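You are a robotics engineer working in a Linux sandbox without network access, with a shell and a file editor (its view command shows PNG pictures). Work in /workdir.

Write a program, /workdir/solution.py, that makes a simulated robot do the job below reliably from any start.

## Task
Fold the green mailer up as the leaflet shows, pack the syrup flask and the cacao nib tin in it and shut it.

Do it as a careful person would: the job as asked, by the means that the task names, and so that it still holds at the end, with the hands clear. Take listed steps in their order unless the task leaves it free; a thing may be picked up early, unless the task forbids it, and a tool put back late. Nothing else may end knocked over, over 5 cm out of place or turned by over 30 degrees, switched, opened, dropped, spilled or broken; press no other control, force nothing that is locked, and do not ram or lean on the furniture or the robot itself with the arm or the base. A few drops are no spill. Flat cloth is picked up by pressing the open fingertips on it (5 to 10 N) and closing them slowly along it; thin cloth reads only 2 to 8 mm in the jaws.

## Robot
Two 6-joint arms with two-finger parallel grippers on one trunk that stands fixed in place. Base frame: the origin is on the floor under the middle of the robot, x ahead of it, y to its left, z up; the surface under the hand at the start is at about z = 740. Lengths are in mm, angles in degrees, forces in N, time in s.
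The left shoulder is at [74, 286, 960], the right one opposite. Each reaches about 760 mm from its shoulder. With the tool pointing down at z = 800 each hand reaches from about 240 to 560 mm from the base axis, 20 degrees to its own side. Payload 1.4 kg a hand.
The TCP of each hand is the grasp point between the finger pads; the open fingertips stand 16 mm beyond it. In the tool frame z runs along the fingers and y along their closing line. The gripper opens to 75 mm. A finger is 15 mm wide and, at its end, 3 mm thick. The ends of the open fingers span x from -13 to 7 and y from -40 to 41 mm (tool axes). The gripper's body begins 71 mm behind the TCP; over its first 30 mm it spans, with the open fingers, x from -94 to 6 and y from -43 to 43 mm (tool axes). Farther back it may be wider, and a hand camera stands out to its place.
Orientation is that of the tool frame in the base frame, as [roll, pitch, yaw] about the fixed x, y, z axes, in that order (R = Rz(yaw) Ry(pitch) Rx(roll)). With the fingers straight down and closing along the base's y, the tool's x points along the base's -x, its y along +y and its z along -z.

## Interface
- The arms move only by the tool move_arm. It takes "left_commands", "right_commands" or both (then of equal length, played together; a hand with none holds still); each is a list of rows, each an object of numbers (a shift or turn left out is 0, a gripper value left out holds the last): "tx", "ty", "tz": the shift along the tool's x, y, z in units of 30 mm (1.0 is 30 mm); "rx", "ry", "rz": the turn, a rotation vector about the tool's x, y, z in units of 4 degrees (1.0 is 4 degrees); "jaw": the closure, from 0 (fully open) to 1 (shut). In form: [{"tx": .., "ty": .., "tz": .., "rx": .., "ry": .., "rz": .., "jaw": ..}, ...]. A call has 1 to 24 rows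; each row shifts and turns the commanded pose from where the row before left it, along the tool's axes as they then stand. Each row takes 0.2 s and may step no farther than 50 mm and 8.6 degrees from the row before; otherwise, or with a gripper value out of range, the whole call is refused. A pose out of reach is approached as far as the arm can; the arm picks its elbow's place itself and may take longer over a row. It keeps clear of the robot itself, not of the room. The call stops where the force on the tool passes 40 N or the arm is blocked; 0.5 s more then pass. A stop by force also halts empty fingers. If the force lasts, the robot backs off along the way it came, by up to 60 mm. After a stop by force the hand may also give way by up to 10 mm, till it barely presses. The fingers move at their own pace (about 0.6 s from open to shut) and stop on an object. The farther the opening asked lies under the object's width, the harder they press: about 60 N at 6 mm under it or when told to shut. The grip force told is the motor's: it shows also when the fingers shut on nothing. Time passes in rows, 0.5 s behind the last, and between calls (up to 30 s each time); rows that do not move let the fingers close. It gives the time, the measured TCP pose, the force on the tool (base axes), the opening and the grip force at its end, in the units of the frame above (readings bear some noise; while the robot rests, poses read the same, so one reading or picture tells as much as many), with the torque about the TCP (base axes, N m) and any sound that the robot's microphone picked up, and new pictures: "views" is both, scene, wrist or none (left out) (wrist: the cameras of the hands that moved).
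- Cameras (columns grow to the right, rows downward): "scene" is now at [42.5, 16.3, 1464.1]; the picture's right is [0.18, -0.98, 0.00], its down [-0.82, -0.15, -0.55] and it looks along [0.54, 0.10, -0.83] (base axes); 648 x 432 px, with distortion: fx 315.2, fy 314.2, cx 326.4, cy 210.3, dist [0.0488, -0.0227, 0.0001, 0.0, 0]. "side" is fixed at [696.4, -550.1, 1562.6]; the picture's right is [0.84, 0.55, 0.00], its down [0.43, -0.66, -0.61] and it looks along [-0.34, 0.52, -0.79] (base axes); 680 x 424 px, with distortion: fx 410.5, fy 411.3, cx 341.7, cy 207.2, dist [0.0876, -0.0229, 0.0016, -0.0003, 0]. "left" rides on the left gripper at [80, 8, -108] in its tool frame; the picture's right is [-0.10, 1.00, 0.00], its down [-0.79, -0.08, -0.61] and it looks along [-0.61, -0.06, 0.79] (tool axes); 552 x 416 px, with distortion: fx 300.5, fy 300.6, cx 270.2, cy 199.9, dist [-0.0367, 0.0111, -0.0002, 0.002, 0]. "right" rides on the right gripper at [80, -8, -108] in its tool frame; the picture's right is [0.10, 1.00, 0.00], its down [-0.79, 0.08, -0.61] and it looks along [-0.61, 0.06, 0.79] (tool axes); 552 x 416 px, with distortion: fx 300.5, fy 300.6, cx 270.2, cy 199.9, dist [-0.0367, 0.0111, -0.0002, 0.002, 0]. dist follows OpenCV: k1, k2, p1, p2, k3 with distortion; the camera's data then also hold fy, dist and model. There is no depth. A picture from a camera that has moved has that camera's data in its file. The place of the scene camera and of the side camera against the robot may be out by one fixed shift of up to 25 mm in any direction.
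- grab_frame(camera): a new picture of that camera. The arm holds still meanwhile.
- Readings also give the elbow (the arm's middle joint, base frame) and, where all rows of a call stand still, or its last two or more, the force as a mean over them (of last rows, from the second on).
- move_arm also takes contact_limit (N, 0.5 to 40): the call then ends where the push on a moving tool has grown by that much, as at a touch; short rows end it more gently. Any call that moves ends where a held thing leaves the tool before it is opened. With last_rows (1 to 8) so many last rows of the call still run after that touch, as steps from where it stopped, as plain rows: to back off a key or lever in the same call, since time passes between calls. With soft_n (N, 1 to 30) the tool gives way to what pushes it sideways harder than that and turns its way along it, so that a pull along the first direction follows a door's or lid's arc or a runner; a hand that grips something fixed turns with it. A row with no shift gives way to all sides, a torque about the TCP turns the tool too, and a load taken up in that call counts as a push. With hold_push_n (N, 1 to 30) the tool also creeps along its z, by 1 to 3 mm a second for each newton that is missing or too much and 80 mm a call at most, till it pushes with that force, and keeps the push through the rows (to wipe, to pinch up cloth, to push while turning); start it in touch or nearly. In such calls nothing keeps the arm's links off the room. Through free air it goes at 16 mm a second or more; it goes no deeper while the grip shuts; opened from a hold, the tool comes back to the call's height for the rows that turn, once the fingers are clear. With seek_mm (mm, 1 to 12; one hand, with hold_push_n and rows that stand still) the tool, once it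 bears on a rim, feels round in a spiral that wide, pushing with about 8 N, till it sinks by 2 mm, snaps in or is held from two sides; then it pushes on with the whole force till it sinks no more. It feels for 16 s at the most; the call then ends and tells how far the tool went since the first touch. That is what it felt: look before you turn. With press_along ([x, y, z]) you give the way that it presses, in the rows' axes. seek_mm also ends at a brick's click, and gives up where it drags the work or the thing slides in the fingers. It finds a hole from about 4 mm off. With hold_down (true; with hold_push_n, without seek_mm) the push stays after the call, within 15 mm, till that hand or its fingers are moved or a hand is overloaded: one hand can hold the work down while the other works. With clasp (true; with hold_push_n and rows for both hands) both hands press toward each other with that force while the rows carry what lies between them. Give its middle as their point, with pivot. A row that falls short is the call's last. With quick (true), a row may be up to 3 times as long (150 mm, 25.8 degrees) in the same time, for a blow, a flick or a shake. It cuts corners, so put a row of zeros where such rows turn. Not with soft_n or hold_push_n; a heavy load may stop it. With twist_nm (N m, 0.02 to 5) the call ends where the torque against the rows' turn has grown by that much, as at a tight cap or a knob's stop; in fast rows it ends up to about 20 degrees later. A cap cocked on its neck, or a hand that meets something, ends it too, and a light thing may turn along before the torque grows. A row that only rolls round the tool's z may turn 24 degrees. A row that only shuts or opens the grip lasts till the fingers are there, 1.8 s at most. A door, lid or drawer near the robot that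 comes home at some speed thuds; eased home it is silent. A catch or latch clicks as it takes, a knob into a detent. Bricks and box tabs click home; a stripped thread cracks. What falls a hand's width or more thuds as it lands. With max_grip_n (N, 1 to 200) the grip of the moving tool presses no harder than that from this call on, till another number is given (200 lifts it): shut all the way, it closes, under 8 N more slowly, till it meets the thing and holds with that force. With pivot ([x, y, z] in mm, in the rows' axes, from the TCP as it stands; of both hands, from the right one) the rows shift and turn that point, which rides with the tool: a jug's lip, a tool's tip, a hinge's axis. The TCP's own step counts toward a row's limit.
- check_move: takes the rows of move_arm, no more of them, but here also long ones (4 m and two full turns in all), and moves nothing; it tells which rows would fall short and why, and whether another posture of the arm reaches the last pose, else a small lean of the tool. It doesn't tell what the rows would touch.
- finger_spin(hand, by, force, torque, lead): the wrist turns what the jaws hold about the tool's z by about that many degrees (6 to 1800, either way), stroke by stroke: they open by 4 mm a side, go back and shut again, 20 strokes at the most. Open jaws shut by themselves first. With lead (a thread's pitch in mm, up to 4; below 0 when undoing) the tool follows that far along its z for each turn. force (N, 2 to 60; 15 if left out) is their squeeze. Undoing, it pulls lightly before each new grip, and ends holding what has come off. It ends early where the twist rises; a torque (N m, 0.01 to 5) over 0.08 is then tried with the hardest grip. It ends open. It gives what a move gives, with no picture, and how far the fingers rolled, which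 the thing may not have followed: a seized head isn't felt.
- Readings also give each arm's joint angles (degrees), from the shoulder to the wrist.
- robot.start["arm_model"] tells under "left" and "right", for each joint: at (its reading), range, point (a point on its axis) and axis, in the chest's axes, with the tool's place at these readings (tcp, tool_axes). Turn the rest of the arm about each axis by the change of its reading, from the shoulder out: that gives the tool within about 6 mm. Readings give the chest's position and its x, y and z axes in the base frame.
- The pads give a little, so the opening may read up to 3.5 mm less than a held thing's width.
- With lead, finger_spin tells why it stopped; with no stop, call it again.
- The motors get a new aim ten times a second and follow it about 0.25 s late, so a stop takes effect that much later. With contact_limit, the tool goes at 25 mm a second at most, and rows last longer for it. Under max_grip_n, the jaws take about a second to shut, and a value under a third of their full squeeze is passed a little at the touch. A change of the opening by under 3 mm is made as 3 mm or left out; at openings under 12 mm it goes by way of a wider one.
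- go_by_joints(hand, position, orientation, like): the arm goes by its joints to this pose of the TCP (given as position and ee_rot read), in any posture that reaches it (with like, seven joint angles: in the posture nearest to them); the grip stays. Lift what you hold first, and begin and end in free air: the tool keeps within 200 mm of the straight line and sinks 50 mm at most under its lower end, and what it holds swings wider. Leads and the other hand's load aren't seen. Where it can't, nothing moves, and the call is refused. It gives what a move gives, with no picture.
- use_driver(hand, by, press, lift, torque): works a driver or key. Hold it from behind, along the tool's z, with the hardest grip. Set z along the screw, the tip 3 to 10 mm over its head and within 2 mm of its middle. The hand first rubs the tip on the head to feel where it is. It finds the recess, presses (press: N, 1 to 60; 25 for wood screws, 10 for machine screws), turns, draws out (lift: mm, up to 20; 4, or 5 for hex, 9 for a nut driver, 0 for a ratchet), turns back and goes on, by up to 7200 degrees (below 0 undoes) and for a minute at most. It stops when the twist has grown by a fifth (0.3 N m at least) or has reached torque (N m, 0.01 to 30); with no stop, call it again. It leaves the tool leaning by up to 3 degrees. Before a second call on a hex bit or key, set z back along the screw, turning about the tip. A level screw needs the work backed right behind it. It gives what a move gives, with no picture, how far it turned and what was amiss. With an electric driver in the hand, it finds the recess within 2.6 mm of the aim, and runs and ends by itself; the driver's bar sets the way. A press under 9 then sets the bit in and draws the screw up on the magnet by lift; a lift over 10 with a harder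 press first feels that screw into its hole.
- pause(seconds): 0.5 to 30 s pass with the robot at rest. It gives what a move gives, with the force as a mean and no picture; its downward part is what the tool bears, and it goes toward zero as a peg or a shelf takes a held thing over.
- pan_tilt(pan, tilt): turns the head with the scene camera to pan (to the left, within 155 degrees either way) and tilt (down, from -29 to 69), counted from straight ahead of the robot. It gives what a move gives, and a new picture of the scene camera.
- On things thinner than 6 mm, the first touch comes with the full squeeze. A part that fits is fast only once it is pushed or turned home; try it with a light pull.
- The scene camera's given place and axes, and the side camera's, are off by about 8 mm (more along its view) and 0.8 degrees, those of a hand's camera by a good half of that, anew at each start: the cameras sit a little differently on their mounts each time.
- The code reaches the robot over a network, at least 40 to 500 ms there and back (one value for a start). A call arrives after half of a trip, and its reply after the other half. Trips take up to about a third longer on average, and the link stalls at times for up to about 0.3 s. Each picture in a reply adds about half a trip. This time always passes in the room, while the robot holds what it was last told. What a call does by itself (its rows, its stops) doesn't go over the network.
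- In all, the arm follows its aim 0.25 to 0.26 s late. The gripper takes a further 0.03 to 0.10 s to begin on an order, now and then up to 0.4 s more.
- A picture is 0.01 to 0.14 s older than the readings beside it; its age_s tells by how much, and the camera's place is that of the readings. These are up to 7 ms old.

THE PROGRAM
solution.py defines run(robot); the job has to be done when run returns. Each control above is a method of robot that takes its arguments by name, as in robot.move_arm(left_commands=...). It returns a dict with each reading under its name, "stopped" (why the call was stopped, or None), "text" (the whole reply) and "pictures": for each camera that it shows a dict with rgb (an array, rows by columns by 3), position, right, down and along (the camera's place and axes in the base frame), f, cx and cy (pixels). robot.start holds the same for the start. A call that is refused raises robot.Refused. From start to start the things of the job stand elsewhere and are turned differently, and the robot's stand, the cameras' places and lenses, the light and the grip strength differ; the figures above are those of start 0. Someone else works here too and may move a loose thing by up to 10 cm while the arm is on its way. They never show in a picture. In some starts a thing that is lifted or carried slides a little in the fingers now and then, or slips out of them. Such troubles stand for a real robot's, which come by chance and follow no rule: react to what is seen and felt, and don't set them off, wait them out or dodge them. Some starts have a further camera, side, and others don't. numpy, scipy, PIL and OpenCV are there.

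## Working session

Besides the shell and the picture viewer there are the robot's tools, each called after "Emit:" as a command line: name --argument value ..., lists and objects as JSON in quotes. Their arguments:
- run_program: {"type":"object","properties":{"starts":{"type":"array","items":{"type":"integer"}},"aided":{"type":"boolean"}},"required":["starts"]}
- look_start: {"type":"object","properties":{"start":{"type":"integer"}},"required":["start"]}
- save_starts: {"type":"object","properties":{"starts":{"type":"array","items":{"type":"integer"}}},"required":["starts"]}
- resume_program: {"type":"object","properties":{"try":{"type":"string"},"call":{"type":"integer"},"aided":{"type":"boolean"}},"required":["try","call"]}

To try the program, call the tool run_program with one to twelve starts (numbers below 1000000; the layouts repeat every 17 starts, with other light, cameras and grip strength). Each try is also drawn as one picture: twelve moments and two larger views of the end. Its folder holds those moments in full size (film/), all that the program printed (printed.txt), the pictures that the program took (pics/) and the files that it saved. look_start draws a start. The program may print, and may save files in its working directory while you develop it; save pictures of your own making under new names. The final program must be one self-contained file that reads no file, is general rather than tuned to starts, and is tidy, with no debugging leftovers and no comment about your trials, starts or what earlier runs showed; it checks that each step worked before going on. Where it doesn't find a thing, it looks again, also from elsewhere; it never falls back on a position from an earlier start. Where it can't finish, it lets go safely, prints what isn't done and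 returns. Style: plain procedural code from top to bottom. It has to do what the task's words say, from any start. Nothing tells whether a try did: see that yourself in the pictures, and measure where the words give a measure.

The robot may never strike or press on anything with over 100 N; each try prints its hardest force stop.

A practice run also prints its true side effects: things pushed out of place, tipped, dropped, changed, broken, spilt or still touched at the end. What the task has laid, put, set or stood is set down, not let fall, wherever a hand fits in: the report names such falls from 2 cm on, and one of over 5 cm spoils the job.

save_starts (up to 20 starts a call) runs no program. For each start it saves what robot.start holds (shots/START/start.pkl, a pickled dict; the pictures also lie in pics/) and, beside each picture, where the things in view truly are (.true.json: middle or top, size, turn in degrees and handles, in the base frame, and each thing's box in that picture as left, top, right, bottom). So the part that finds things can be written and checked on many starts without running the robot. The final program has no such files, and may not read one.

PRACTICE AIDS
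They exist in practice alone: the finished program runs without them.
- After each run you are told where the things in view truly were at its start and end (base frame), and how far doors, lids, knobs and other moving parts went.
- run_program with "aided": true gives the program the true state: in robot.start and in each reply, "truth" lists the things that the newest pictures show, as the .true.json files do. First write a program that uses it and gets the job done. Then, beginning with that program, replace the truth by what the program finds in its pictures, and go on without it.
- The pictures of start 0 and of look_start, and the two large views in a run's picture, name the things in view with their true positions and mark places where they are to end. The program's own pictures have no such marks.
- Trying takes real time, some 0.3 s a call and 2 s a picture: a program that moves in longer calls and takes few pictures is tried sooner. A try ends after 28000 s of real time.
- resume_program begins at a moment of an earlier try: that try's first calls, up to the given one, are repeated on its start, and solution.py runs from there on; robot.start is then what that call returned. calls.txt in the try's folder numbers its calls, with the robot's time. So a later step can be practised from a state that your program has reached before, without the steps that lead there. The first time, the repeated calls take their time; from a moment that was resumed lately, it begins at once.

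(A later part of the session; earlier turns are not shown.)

```bash
cd /workdir && for f in e7 e8 e9 e14 e16; do echo "#### $f"; cat $f.py; done
```

```text
#### e7
def pad(h,lean,roll=0,yaw=0):
    s=side(h); return rot(2,s*yaw)@rot(1,-s*lean)@rot(0,roll)@ori(h)
def tilted(edge,y,yaw,angle):
    R=rot(2,yaw)@rot(0,-angle); return vec(*edge)-R@vec(0,y,0),R
def main(robot):
    restore(robot,ST); snap('scene'); a='right'; b=other(a); s=-side(a); w='r' if s>0 else 'l'; n=(w+'ow',w+'wt',w+'iw')
    gap=40
    def P(R,x,z,N=0,T=0,up=0): return at((s*x,-5,z),R,(-s*N,0,T),(5,-np.sign(R[2,1])*gap/2,-up))
    Rb=ori(b,90,25); H=lambda z,F=0: at((0,0,z),Rb,(0,0,-F))
    R1=pad(a,12,5,10); R2=pad(a,30,5,10); R3=pad(a,55,5,10)
    go(gap={a:gap,b:66},**{a:P(R1,245,60),b:H(60)})
    go('down',step=20,**{a:[P(R1,243,14),P(R1,243,0,0,-2.5)],b:[H(8),H(5,14)]}); z0=local(here(a))[0][2]; mark('held')
    go('lift',step=4,**{a:[P(R1,236,z0,2,-2.5),P(R1,236,z0,3.5,-2.5),P(R1,236,z0,3,0),P(R1,235,z0+14,3,1)]}); log('    ',A(*n))
    go('off',step=12,**{a:[P(R1,235,z0+14),P(R1,250,z0+16),P(R2,246,z0+10),P(R2,244,z0+1,0,-2.5)]}); log('    ',A(*n))
    go('scoop',step=5,**{a:[P(R2,236,z0+1,3.5,-2.5),P(R3,235,z0+2,3.5,-2),P(R3,215,z0+2,2.5,-1)]}); log('    ',A(*n))
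    mark('under')
    G=(vec(s*206,10,CARD/2),rot(2,-s*30)@ori(a,0,90))
    def held(box,psi): return compose(compose(box,panel(n[2],dict.fromkeys(n,psi/3))),G)
    S['folds']=dict.fromkeys(n,9); g=held(S['box'],27)
    low=(0,-np.sign(g[1][2,1])*gap/2,0)
    go('raise',step=10,**{a:spot(g,point=low)}); log('    ',A(*n))
    go('pinch',step=7,gap=0,rest=2,**{a:spot(g)}); log('    ',A(*n))
    G=compose(invert(compose(S['box'],panel(n[2],S['folds']))),tip(a)); log('G',G[0])
    B0=S['box']; yaw0=S['place'][2]; e0=B0[0]+B0[1]@[0,297.3,0]; e1=vec(545,-s*40,TABLE); yaw1=-90-s*20
    B1=tilted(e1,297.3,yaw1,48); RB=rot(0,90)@ori(b,90,10)
    K=lambda d:spot(compose(B1,(vec(-s*35,-56.5+d,CARD/2),RB)))
    go('leave',gap=75,**{b:[H(8),H(150),K(-100)]}); mark('pinched')
    path=[spot(held(tilted(e0+(e1-e0)*f,297.3,yaw0+(yaw1-yaw0)*f,rho),psi)) for rho,f,psi in ((8,0,22),(16,0,18),(24,.2,15),(32,.5,15),(40,.8,15),(48,1,15))]
    S['box']=B1; S['folds']=dict.fromkeys(n,5)
    go('roll',step=25,**{a:path}); snap('scene','side',b); log('    want',B1[0],angles()); mark('rolled')
    go('reach',step=20,**{b:K(12)}); go('shut',gap=0,rest=4,**{b:K(12)})
    g=S['aim'][a]; go('open',gap=40,rest=2,**{a:g})
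    S['folds']={}
    go('away',**{a:[g._replace(p=g.p-70*g.R[:,2]),park(a)._replace(p=vec(280,-s*380,940))]}); snap('scene','side',b); mark('handed')
    GB=(vec(-s*35,-56.5+12,CARD/2),RB)
    def hang(x,h,beta,F=0,M=0,yaw=-90,y=0):
        S['box']=tilted((x,y,TABLE+h),56.5,yaw,beta); S['folds']=dict(bw=beta-np.degrees(np.arcsin(h/241)))
        p,R=compose(S['box'],GB); c=vec(x,y,TABLE+h)+S['box'][1]@[-s*35,0,0]
        return spot((c,R),(0,0,-F),R.T@(c-p),M*S['box'][1][:,0])
    go('lower',step=25,**{b:[hang(370,150,55,1,-200,-90-s*12,s*8),hang(345,90,65,2,-400,-90-s*4),hang(332,30,80,3,-400)]}); log('    ',A('bw','l','tf','fw'))
    go('press',step=15,**{b:[hang(330,0,90,9,-400)]}); log('    ',A('bw','l','tf','fw'))
    go('over',step=15,**{b:[hang(330,0,108,9,-400)]}); log('    ',A('bw','l','tf','fw')); snap('side')
    go('back',step=15,**{b:[hang(330,0,88,5),hang(330,0,88,0)]}); log('    ',A('bw','l','tf','fw'))
    go('open',gap=50,rest=3,**{b:S['aim'][b]}); snap('scene','side',b); log('    ',angles()); mark('tipped')
#### e8
def pad(h,lean,roll=0,yaw=0):
    s=side(h); return rot(2,s*yaw)@rot(1,-s*lean)@rot(0,roll)@ori(h)
def tilted(edge,y,yaw,angle):
    R=rot(2,yaw)@rot(0,-angle); return vec(*edge)-R@vec(0,y,0),R
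def main(robot):
    restore(robot,ST); snap('scene'); a='right'; b=other(a); s=-side(a); w='r' if s>0 else 'l'; n=(w+'ow',w+'wt',w+'iw')
    G=compose(invert(compose(S['box'],panel(n[2],S['folds']))),tip(a))
    def held(box,f): return compose(compose(box,panel(n[2],dict(zip(n,(9-4*f,9-9*f,9-9*f))))),G)
    B0=S['box']; yaw0=S['place'][2]; e0=B0[0]+B0[1]@[0,297.3,0]; e1=vec(545,0,TABLE); yaw1=-90-s*10
    B1=tilted(e1,297.3,yaw1,48); RB=rot(0,90)@ori(b,90,10)
    K=lambda d:spot(compose(B1,(vec(-s*35,-56.5+d,CARD/2),RB)))
    go(**{b:K(-100)})
    path=[spot(held(tilted(e0+(e1-e0)*f,297.3,yaw0+(yaw1-yaw0)*f,rho),psi)) for rho,f,psi in ((8,0,.3),(16,0,.6),(24,.2,.9),(32,.5,1),(40,.8,1),(48,1,1))]
    S['box']=B1; S['folds']={n[0]:5}
    go('roll',step=25,**{a:path}); snap('scene','side',b); log('    want',B1[0],angles()); mark('rolled')
    go('reach',step=20,**{b:K(12)}); go('shut',gap=0,rest=4,**{b:K(12)})
    if S['reply'][b+'_opening']<1 and not dry(): return
    g=S['aim'][a]; go('open',gap=40,rest=2,**{a:g})
    S['folds']={}
    go('away',**{a:[g._replace(p=g.p-70*g.R[:,2]),park(a)._replace(p=vec(280,-s*380,940))]}); snap('scene','side',b); mark('handed')
    GB=(vec(-s*35,-56.5+12,CARD/2),RB)
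    def hang(x,h,beta,F=0,M=0,yaw=-90,y=0):
        S['box']=tilted((x,y,TABLE+h),56.5,yaw,beta); S['folds']=dict(bw=beta-np.degrees(np.arcsin(h/241)))
        p,R=compose(S['box'],GB); c=vec(x,y,TABLE+h)+S['box'][1]@[-s*35,0,0]
        return spot((c,R),(0,0,-F),R.T@(c-p),M*S['box'][1][:,0])
    go('lower',step=25,**{b:[hang(370,150,55,1,-200,-90-s*6,s*8),hang(345,90,65,2,-400,-90-s*2),hang(332,30,80,3,-400)]}); log('    ',A('bw','l','tf','fw'))
    go('press',step=15,**{b:[hang(330,0,90,9,-400)]}); log('    ',A('bw','l','tf','fw'))
    go('over',step=15,**{b:[hang(330,0,108,9,-400)]}); log('    ',A('bw','l','tf','fw')); snap('side')
    go('back',step=15,**{b:[hang(330,0,88,5),hang(330,0,88,0)]}); log('    ',A('bw','l','tf','fw'))
    go('open',gap=50,rest=3,**{b:S['aim'][b]}); snap('scene','side',b); log('    ',angles()); mark('tipped')
#### e9
def tilted(edge,y,yaw,angle):
    R=rot(2,yaw)@rot(0,-angle); return vec(*edge)-R@vec(0,y,0),R
def main(robot):
    restore(robot,ST); snap('scene'); a='right'; b=other(a); s=-side(a)
    RB=rot(0,90)@ori(b,90,10); GB=(vec(-s*35,-56.5+1,CARD/2),RB); Y=-90+s*48
    def hang(x,h,beta,F=0,M=0,yaw=Y,y=0,G=GB):
        S['box']=tilted((x,y,TABLE+h),56.5,yaw,beta); S['folds']=dict(bw=beta-np.degrees(np.arcsin(h/241)))
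        p,R=compose(S['box'],G); c=vec(x,y,TABLE+h)+S['box'][1]@[-s*35,0,0]
        return spot((c,R),(0,0,-F),R.T@(c-p),M*S['box'][1][:,0])
    go('lower',step=25,**{b:[hang(370,150,55,1,-100,-90-s*6,s*8),hang(375,100,62,1,-150,-90+s*20,0),hang(380,55,70,2,-200)]})
    go('press',step=15,**{b:[hang(380,20,80,3,-300),hang(380,0,90,9,-380)]})
    go('over',step=15,**{b:[hang(380,0,136,12,-570)]})
    go('back',step=15,**{b:[hang(380,0,90,7,-240),hang(380,0,56,1)]})
    G2=(vec(-s*35,-56.5-32,CARD/2),rot(0,90)@ori(b,90,25)); g=hang(380,0,56)
    go('open',gap=10,rest=1,**{b:g}); g=spot(compose(S['box'],G2)); go('out',step=15,**{b:g}); go('shut',gap=0,rest=3,**{b:g})
    def front(c,yaw,tilt,phi,F=0,M=0):
        S['box']=tilted(c,-56.5,yaw,tilt); S['folds']=dict(bw=55,fw=phi-tilt)
        p,R=compose(compose(S['box'],panel('fw',S['folds'])),G2); c=c+S['box'][1]@[-s*35,0,1.4]
        return spot((c,R),(0,0,-F),R.T@(c-p),M*S['box'][1][:,0])
    C=lambda t:compose(tilted((380,0,TABLE),56.5,Y,t),(vec(0,-56.5,0),np.eye(3)))[0]
    c0=vec(370,0,TABLE)
    go('down',step=20,**{b:[front(C(35),Y,35,62,1,-110),front((C(12)+c0)/2+[0,0,12],Y,12,72,2,-250),front(c0,Y,0,85,6,-360)]})
    go('over',step=15,**{b:[front(c0,Y,0,136,9,-570)]}); snap('side')
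    c1=vec(375-56.5,0,TABLE)
    go('turn',step=20,**{b:[front(c0,Y,0,90,4,-240),front(c0,Y,0,80,2,-170),front(c1,-90,0,80,2,-170)]})
    g=S['aim'][b]._replace(push=np.zeros(6)); go('open',gap=75,rest=2,**{b:g})
    go('away',**{b:[g._replace(p=g.p+[0,0,70]),park(b)]}); snap('scene','side'); log(angles()); mark('walls')
#### e14
def F(**k): S['folds'].update(k)
def holder(b,x=25,lean=22):
    s=side(b); Rb=ori(b,90,lean,8)
    return lambda z,F=0,N=0: at((-s*x-s*z*.15,6,z),Rb,(s*N,0,-F))
def hold(b,**k):
    H=holder(b,**k); go(gap=46,**{b:[H(130),H(40)]}); go('hold',step=15,**{b:[H(9),H(5,20)]})
def unhold(b,**k):
    H=holder(b,**k); go(**{b:[H(8),H(130)]})
def sweep(a,t):
    s=-side(a); wall='bw' if t>0 else 'fw'; ear=('r' if s>0 else 'l')+wall[0]+'e'; R=rot(2,-s*14)@ori(a,-66,43) if t>0 else ori(a,-78,43)
    def E(e,f,F):
        f={wall:f,ear:e}; n=panel(ear,f)[1][:,2]
        return at(on(ear,f,(s*128,t*83,-3)),R,F*n)
    go(gap=0,**{a:[at((s*185,t*95,60),R),at((s*165,t*103,27),R),at((s*128,t*103,27),R)]})
    F(**{wall:84,ear:45}); go('e45',step=12,**{a:[E(0,76,1),E(20,84,3.5),E(45,84,3.7)]})
    F(**{wall:78,ear:135}); near('e135',a,[E(70,82,3.7),E(95,80,3.7),E(115,80,3.7),E(135,80,3.7)],step=12,mask=(1,0,0),tol=4); snap('side')
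    F(**{wall:68,ear:70}); go('out',step=20,**{a:[E(110,82,2),E(80,82,0),at((s*150,t*30,45),R)]})
def door(a):
    b=other(a); s=-side(a); w='r' if s>0 else 'l'; n=(w+'ow',w+'wt',w+'iw'); gap=40
    def P(R,x,z,N=0,T=0,gap=40): return at((s*x,-5,z),R,(-s*N,0,T),finger(R,(s,0,-.5),gap,5))
    R1=pad(a,12,5,10); R2=pad(a,30,5,10); R3=pad(a,55,5,10)
    go(gap=gap,**{a:[at((s*200,0,70),ori(a,-70,35)),P(R1,245,60)]})
    go('down',step=20,**{a:[P(R1,243,14),P(R1,243,0,0,-2.5)]}); z0=local(here(a))[0][2]
    go('lift',step=4,**{a:[P(R1,236,z0,2,-2.5),P(R1,236,z0,3.5,-2.5),P(R1,236,z0,3,0),P(R1,235,z0+16,3,1)]})
    go('off',step=12,**{a:[P(R1,235,z0+16),P(R1,250,z0+18),P(R2,246,z0+10),P(R2,244,z0+1,0,-2.5)]})
    go('scoop',step=6,**{a:[P(R2,236,z0+1,3.5,-2.5),P(R3,235,z0+2,3.5,-2),P(R3,215,z0+2,2.5,-1)]})
    def D(angle,r,lean,F):
        c,n_=np.cos(np.radians(angle)),np.sin(np.radians(angle))
        return P(rot(0,angle/8)@pad(a,lean),93.2+r*c+1.4*n_,1.4+r*n_-1.4*c,F*n_,F*c,75)
    go('raise',step=12,gap=75,gradual=True,**{a:D(20,85,60,1)})
    F(**{n[0]:60}); go('raise',step=12,**{a:[D(35,72,60,2),D(60,64,60,3)]})
    F(**{n[0]:100}); near('over',a,[D(90,60,60,3.5),D(102,60,60,3.5)],step=12,mask=(1,0,0)); snap('side')
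    F(**{n[0]:48}); go('back',step=20,**{a:[D(80,62,60,2),D(55,66,62,0),D(35,76,66,0)]})
def rails(b):
    s=-side(b); R=ori(b,-90,45); P=lambda z,F=0: at((s*66,0,z),R,(0,0,-F),(-5,0,0))
    go(gap=75,**{b:[at((s*60,0,140),ori(b,0,30,10)),P(115),P(90)]}); snap('side')
    go('touch',step=8,**{b:[P(76),P(72,10)]})
    F(fw=90,bw=90); go('rails',step=2,gap=30,gradual=True,**{b:P(62,15)}); snap('side',b)
def W(a,lean,x,z,N=0,T=0,gap=58):
    s=-side(a); R=rot(0,20)@pad(a,lean); return at((s*x,-14,z),R,(-s*N,0,-T),finger(R,(s,0,-.5),gap))
def wrap(a):
    b=other(a); s=-side(a); w='r' if s>0 else 'l'; n=(w+'ow',w+'wt',w+'iw')
    def G(*f): S['folds'].update(zip(n,f)); F(**{w+'fe':90,w+'be':90})
    G(75,0,0); go('w1',step=15,gap=58,**{a:[W(a,66,150,45),W(a,62,118,50,1.5)]})
    G(90,25,10); near('w2',a,W(a,55,98,52,4,1),step=12,mask=(1,0,1)); snap('side')
    G(90,65,15); go('w3',step=12,**{a:W(a,25,98,56,2,3)}); snap('side')
    G(90,90,30); go('w4',step=12,**{a:W(a,0,98,55,0,4)}); snap('side',b); mark('w4')
    G(90,90,60); go('w5',step=6,gap=44,gradual=True,**{a:W(a,0,97,35,0,4,44)}); snap('side',b)
    G(90,90,80); go('w6',step=3,gap=22,gradual=True,**{a:W(a,0,96,24,0,2,22)}); mark('w6')
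    go('w7',gap=0,max_grip_n=20,rest=6,**{a:W(a,0,96,22,0,1,10)}); snap('side',b); log(angles()); mark('w7')
    go('w8',gap=0,max_grip_n=200,rest=6,**{a:W(a,0,96,22,0,1,10)}); snap('side',b); log(angles())
    go('open',gap=50,rest=3,**{a:W(a,0,96,22,0,0,10)}); snap('side',b); log(angles())
def main(robot):
    restore(robot,ST); S['folds']=dict(fw=70,bw=56); true_box((368,8,-90))
    go(left=at((-200,30,130),ori('left',-60,30)))
    hold('right'); sweep('left',1); sweep('left',-1); snap('scene'); mark('lears')
    if not dry() and min(A('lfe','lbe'))<50: return
    unhold('right'); go(right=at((200,30,130),ori('right',-60,30)),left=[at((-150,0,140),ori('left',0,20))]); true_box((368,8,-90))
    hold('left'); sweep('right',-1); sweep('right',1); snap('scene'); mark('rears')
    door('right'); snap('scene'); mark('rdoor')
    unhold('left'); rails('left'); mark('rails')
    if not dry() and min(A('fw','bw'))<78: return
    wrap('right')
#### e16
def F(**k): S['folds'].update(k)
def holder(b,x,lean,back=18):
    s=side(b); Rb=ori(b,0,lean,back)
    return lambda z,F=0,N=0: at((-s*x-s*z*lean/150,-3-z*.15,z),Rb,(s*N,0,-F),finger(Rb,(-s,0,-.5),30))
def hold(b,*k):
    H=holder(b,*k); go(gap=30,**{b:[H(130),H(40)]}); go('hold',step=15,**{b:[H(8),H(3,18)]})
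def unhold(b,*k):
    H=holder(b,*k); go(**{b:[H(8),H(130)]})
def ear_spot(a,t,e,f,F):
    s=-side(a); wall='bw' if t>0 else 'fw'; ear=('r' if s>0 else 'l')+wall[0]+'e'
    R=rot(2,-s*14)@ori(a,-66,43) if t>0 else rot(2,s*10)@ori(a,-84,43)
    f={wall:f,ear:e}; return at(on(ear,f,(s*124,t*83,-3)),R,F*panel(ear,f)[1][:,2])
def overfold(a,t):
    s=-side(a); wall='bw' if t>0 else 'fw'; ear=('r' if s>0 else 'l')+wall[0]+'e'; E=lambda *k:ear_spot(a,t,*k); R=E(0,0,0).R; R=S['box'][1].T@R
    go(gap=0,**{a:[at((s*160,t*40,70),R),at((s*125,t*45,42),R)]})
    F(**{wall:58,ear:158}); near('over',a,[E(80,60,1),E(115,60,2),E(140,60,2),E(162,60,2)],step=12,mask=(1,1,0),tol=5,tries=1); snap('side')
    F(**{wall:55,ear:82}); go('out',step=20,**{a:[E(125,60,1),E(90,60,0),at((s*140,t*40,45),R)]})
def door_spot(a,angle,r,lean,F):
    s=-side(a); c,n=np.cos(np.radians(angle)),np.sin(np.radians(angle)); R=rot(0,angle/10)@pad(a,lean)
    return at((s*(93.2+r*c+1.4*n),-5,1.4+r*n-1.4*c),R,(-s*F*n,0,F*c),finger(R,(s,0,-.5),75,5))
def raise_wall(a,t):
    s=-side(a); wall='bw' if t>0 else 'fw'; R=ori(a,-90,47); gap=24
    P=lambda y,z,F=0,N=0: at((s*74,t*y,z),R,(0,-t*N,-F),finger(R,(0,t,0),gap,-5))
    go(gap=gap,**{a:[P(54,98)]}); go('on',step=8,**{a:[P(54,78),P(54,70,4)]})
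    F(**{wall:80}); go('wall',step=8,**{a:[P(42,68,5,.5),P(26,66,5,.5)]})
    g=here(a); F(**{wall:68}); go('left',step=12,**{a:[g._replace(p=g.p+[0,0,8]),g._replace(p=g.p+[0,0,32])]})
def rails(b):
    s=-side(b); R=ori(b,-90,47); P=lambda z,F=0: at((s*72,0,z),R,(0,0,-F),(-5,0,0))
    go(gap=75,**{b:[P(95)]}); near('over',b,P(82),tol=2,tries=2,mask=(0,1,0)); bias=S['aim'][b].p-P(82).p; Q=lambda *k:P(*k)._replace(p=P(*k).p+bias)
    go('touch',step=6,**{b:[Q(74),Q(68,8)]}); snap('side',b)
    F(fw=90,bw=90); go('rails',step=1.5,gap=50,gradual=True,**{b:Q(66,12)})
    go('rails',step=1.5,gap=30,gradual=True,**{b:Q(62,15)}); snap('side',b)
def W(a,lean,x,z,N=0,T=0,gap=58):
    s=-side(a); R=rot(0,20)@pad(a,lean); return at((s*x,-14,z),R,(-s*N,0,-T),finger(R,(s,0,-.5),gap))
def wrap(a):
    b=other(a); s=-side(a); w='r' if s>0 else 'l'; n=(w+'ow',w+'wt',w+'iw')
    def G(*f): S['folds'].update(zip(n,f)); F(**{w+'fe':90,w+'be':90})
    G(75,0,0); go('w1',step=15,gap=58,**{a:[W(a,66,160,48),W(a,62,125,50,1)]})
    G(90,25,10); near('w2',a,W(a,55,98,52,3,1),step=12,mask=(1,0,1)); snap('side')
    G(90,65,15); go('w3',step=12,**{a:W(a,25,98,56,2,3)}); snap('side')
    G(90,90,30); go('w4',step=12,**{a:W(a,0,98,55,0,4)}); snap('side',b); mark('w4')
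    G(90,90,60); go('w5',step=6,gap=44,gradual=True,**{a:W(a,0,97,35,0,4,44)}); snap('side',b)
    G(90,90,80); go('w6',step=3,gap=22,gradual=True,**{a:W(a,0,96,24,0,2,22)}); mark('w6')
    go('w7',gap=0,max_grip_n=20,rest=6,**{a:W(a,0,96,22,0,1,10)}); snap('side',b); log(angles()); mark('w7')
    go('w8',gap=0,max_grip_n=200,rest=6,**{a:W(a,0,96,22,0,1,10)}); snap('side',b); log(angles())
    go('open',gap=50,rest=3,**{a:W(a,0,96,22,0,0,10)}); snap('side',b); log(angles())
def main(robot):
    restore(robot,ST); S['folds'].update(fw=57,bw=46,lbe=69,lfe=74,rbe=56,rfe=78); true_box((368,8,-90)); a='right'; b='left'
    g=S['aim'][b]._replace(push=np.zeros(6)); H=holder(b,46,18,6)
    go('hold',step=20,gap=30,left=[g._replace(p=g.p+[0,0,4]),g._replace(p=g.p+[0,0,70]),H(75),H(10),H(3,18)]); D=lambda *k:door_spot(a,*k)
    F(row=90); go('door',step=15,gap=75,right=[D(60,64,50,1),D(90,62,40,2.5)])
    F(row=122,rfe=130,rbe=130); near('over',a,D(122,62,30,3.5),step=12,mask=(1,0,0)); snap('side')
    F(row=63,rfe=78,rbe=78); go('back',step=20,right=[D(90,64,40,2),D(60,68,50,0),D(45,76,55,0),D(45,175,55,0)])
    unhold(b,46,18,6); go(left=[at((-150,0,120),ori(b,0,35)),at((-190,30,90),ori(b,-60,43))],right=[at((150,0,190),ori(a,30,30)),at((60,-10,160),ori(a,0,12,18))]); true_box((368,8,-90))
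    hold(a,38,12); overfold(b,1); overfold(b,-1); snap('scene'); mark('lears')
    go(left=at((-110,-20,100),ori(b,-88,45))); raise_wall(b,1); raise_wall(b,-1); true_box((368,8,-90)); log(angles()); mark('raised')
    rails(b); snap('scene'); log(angles()); mark('rails')
    if not dry() and min(x or 90 for x in A('fw','bw'))<76: return
    unhold(a,38,12); go(right=[W(a,20,130,170),W(a,45,200,160),W(a,60,220,90),W(a,66,200,50)]); snap('scene'); log(angles()); mark('ready')
    wrap(a)
```

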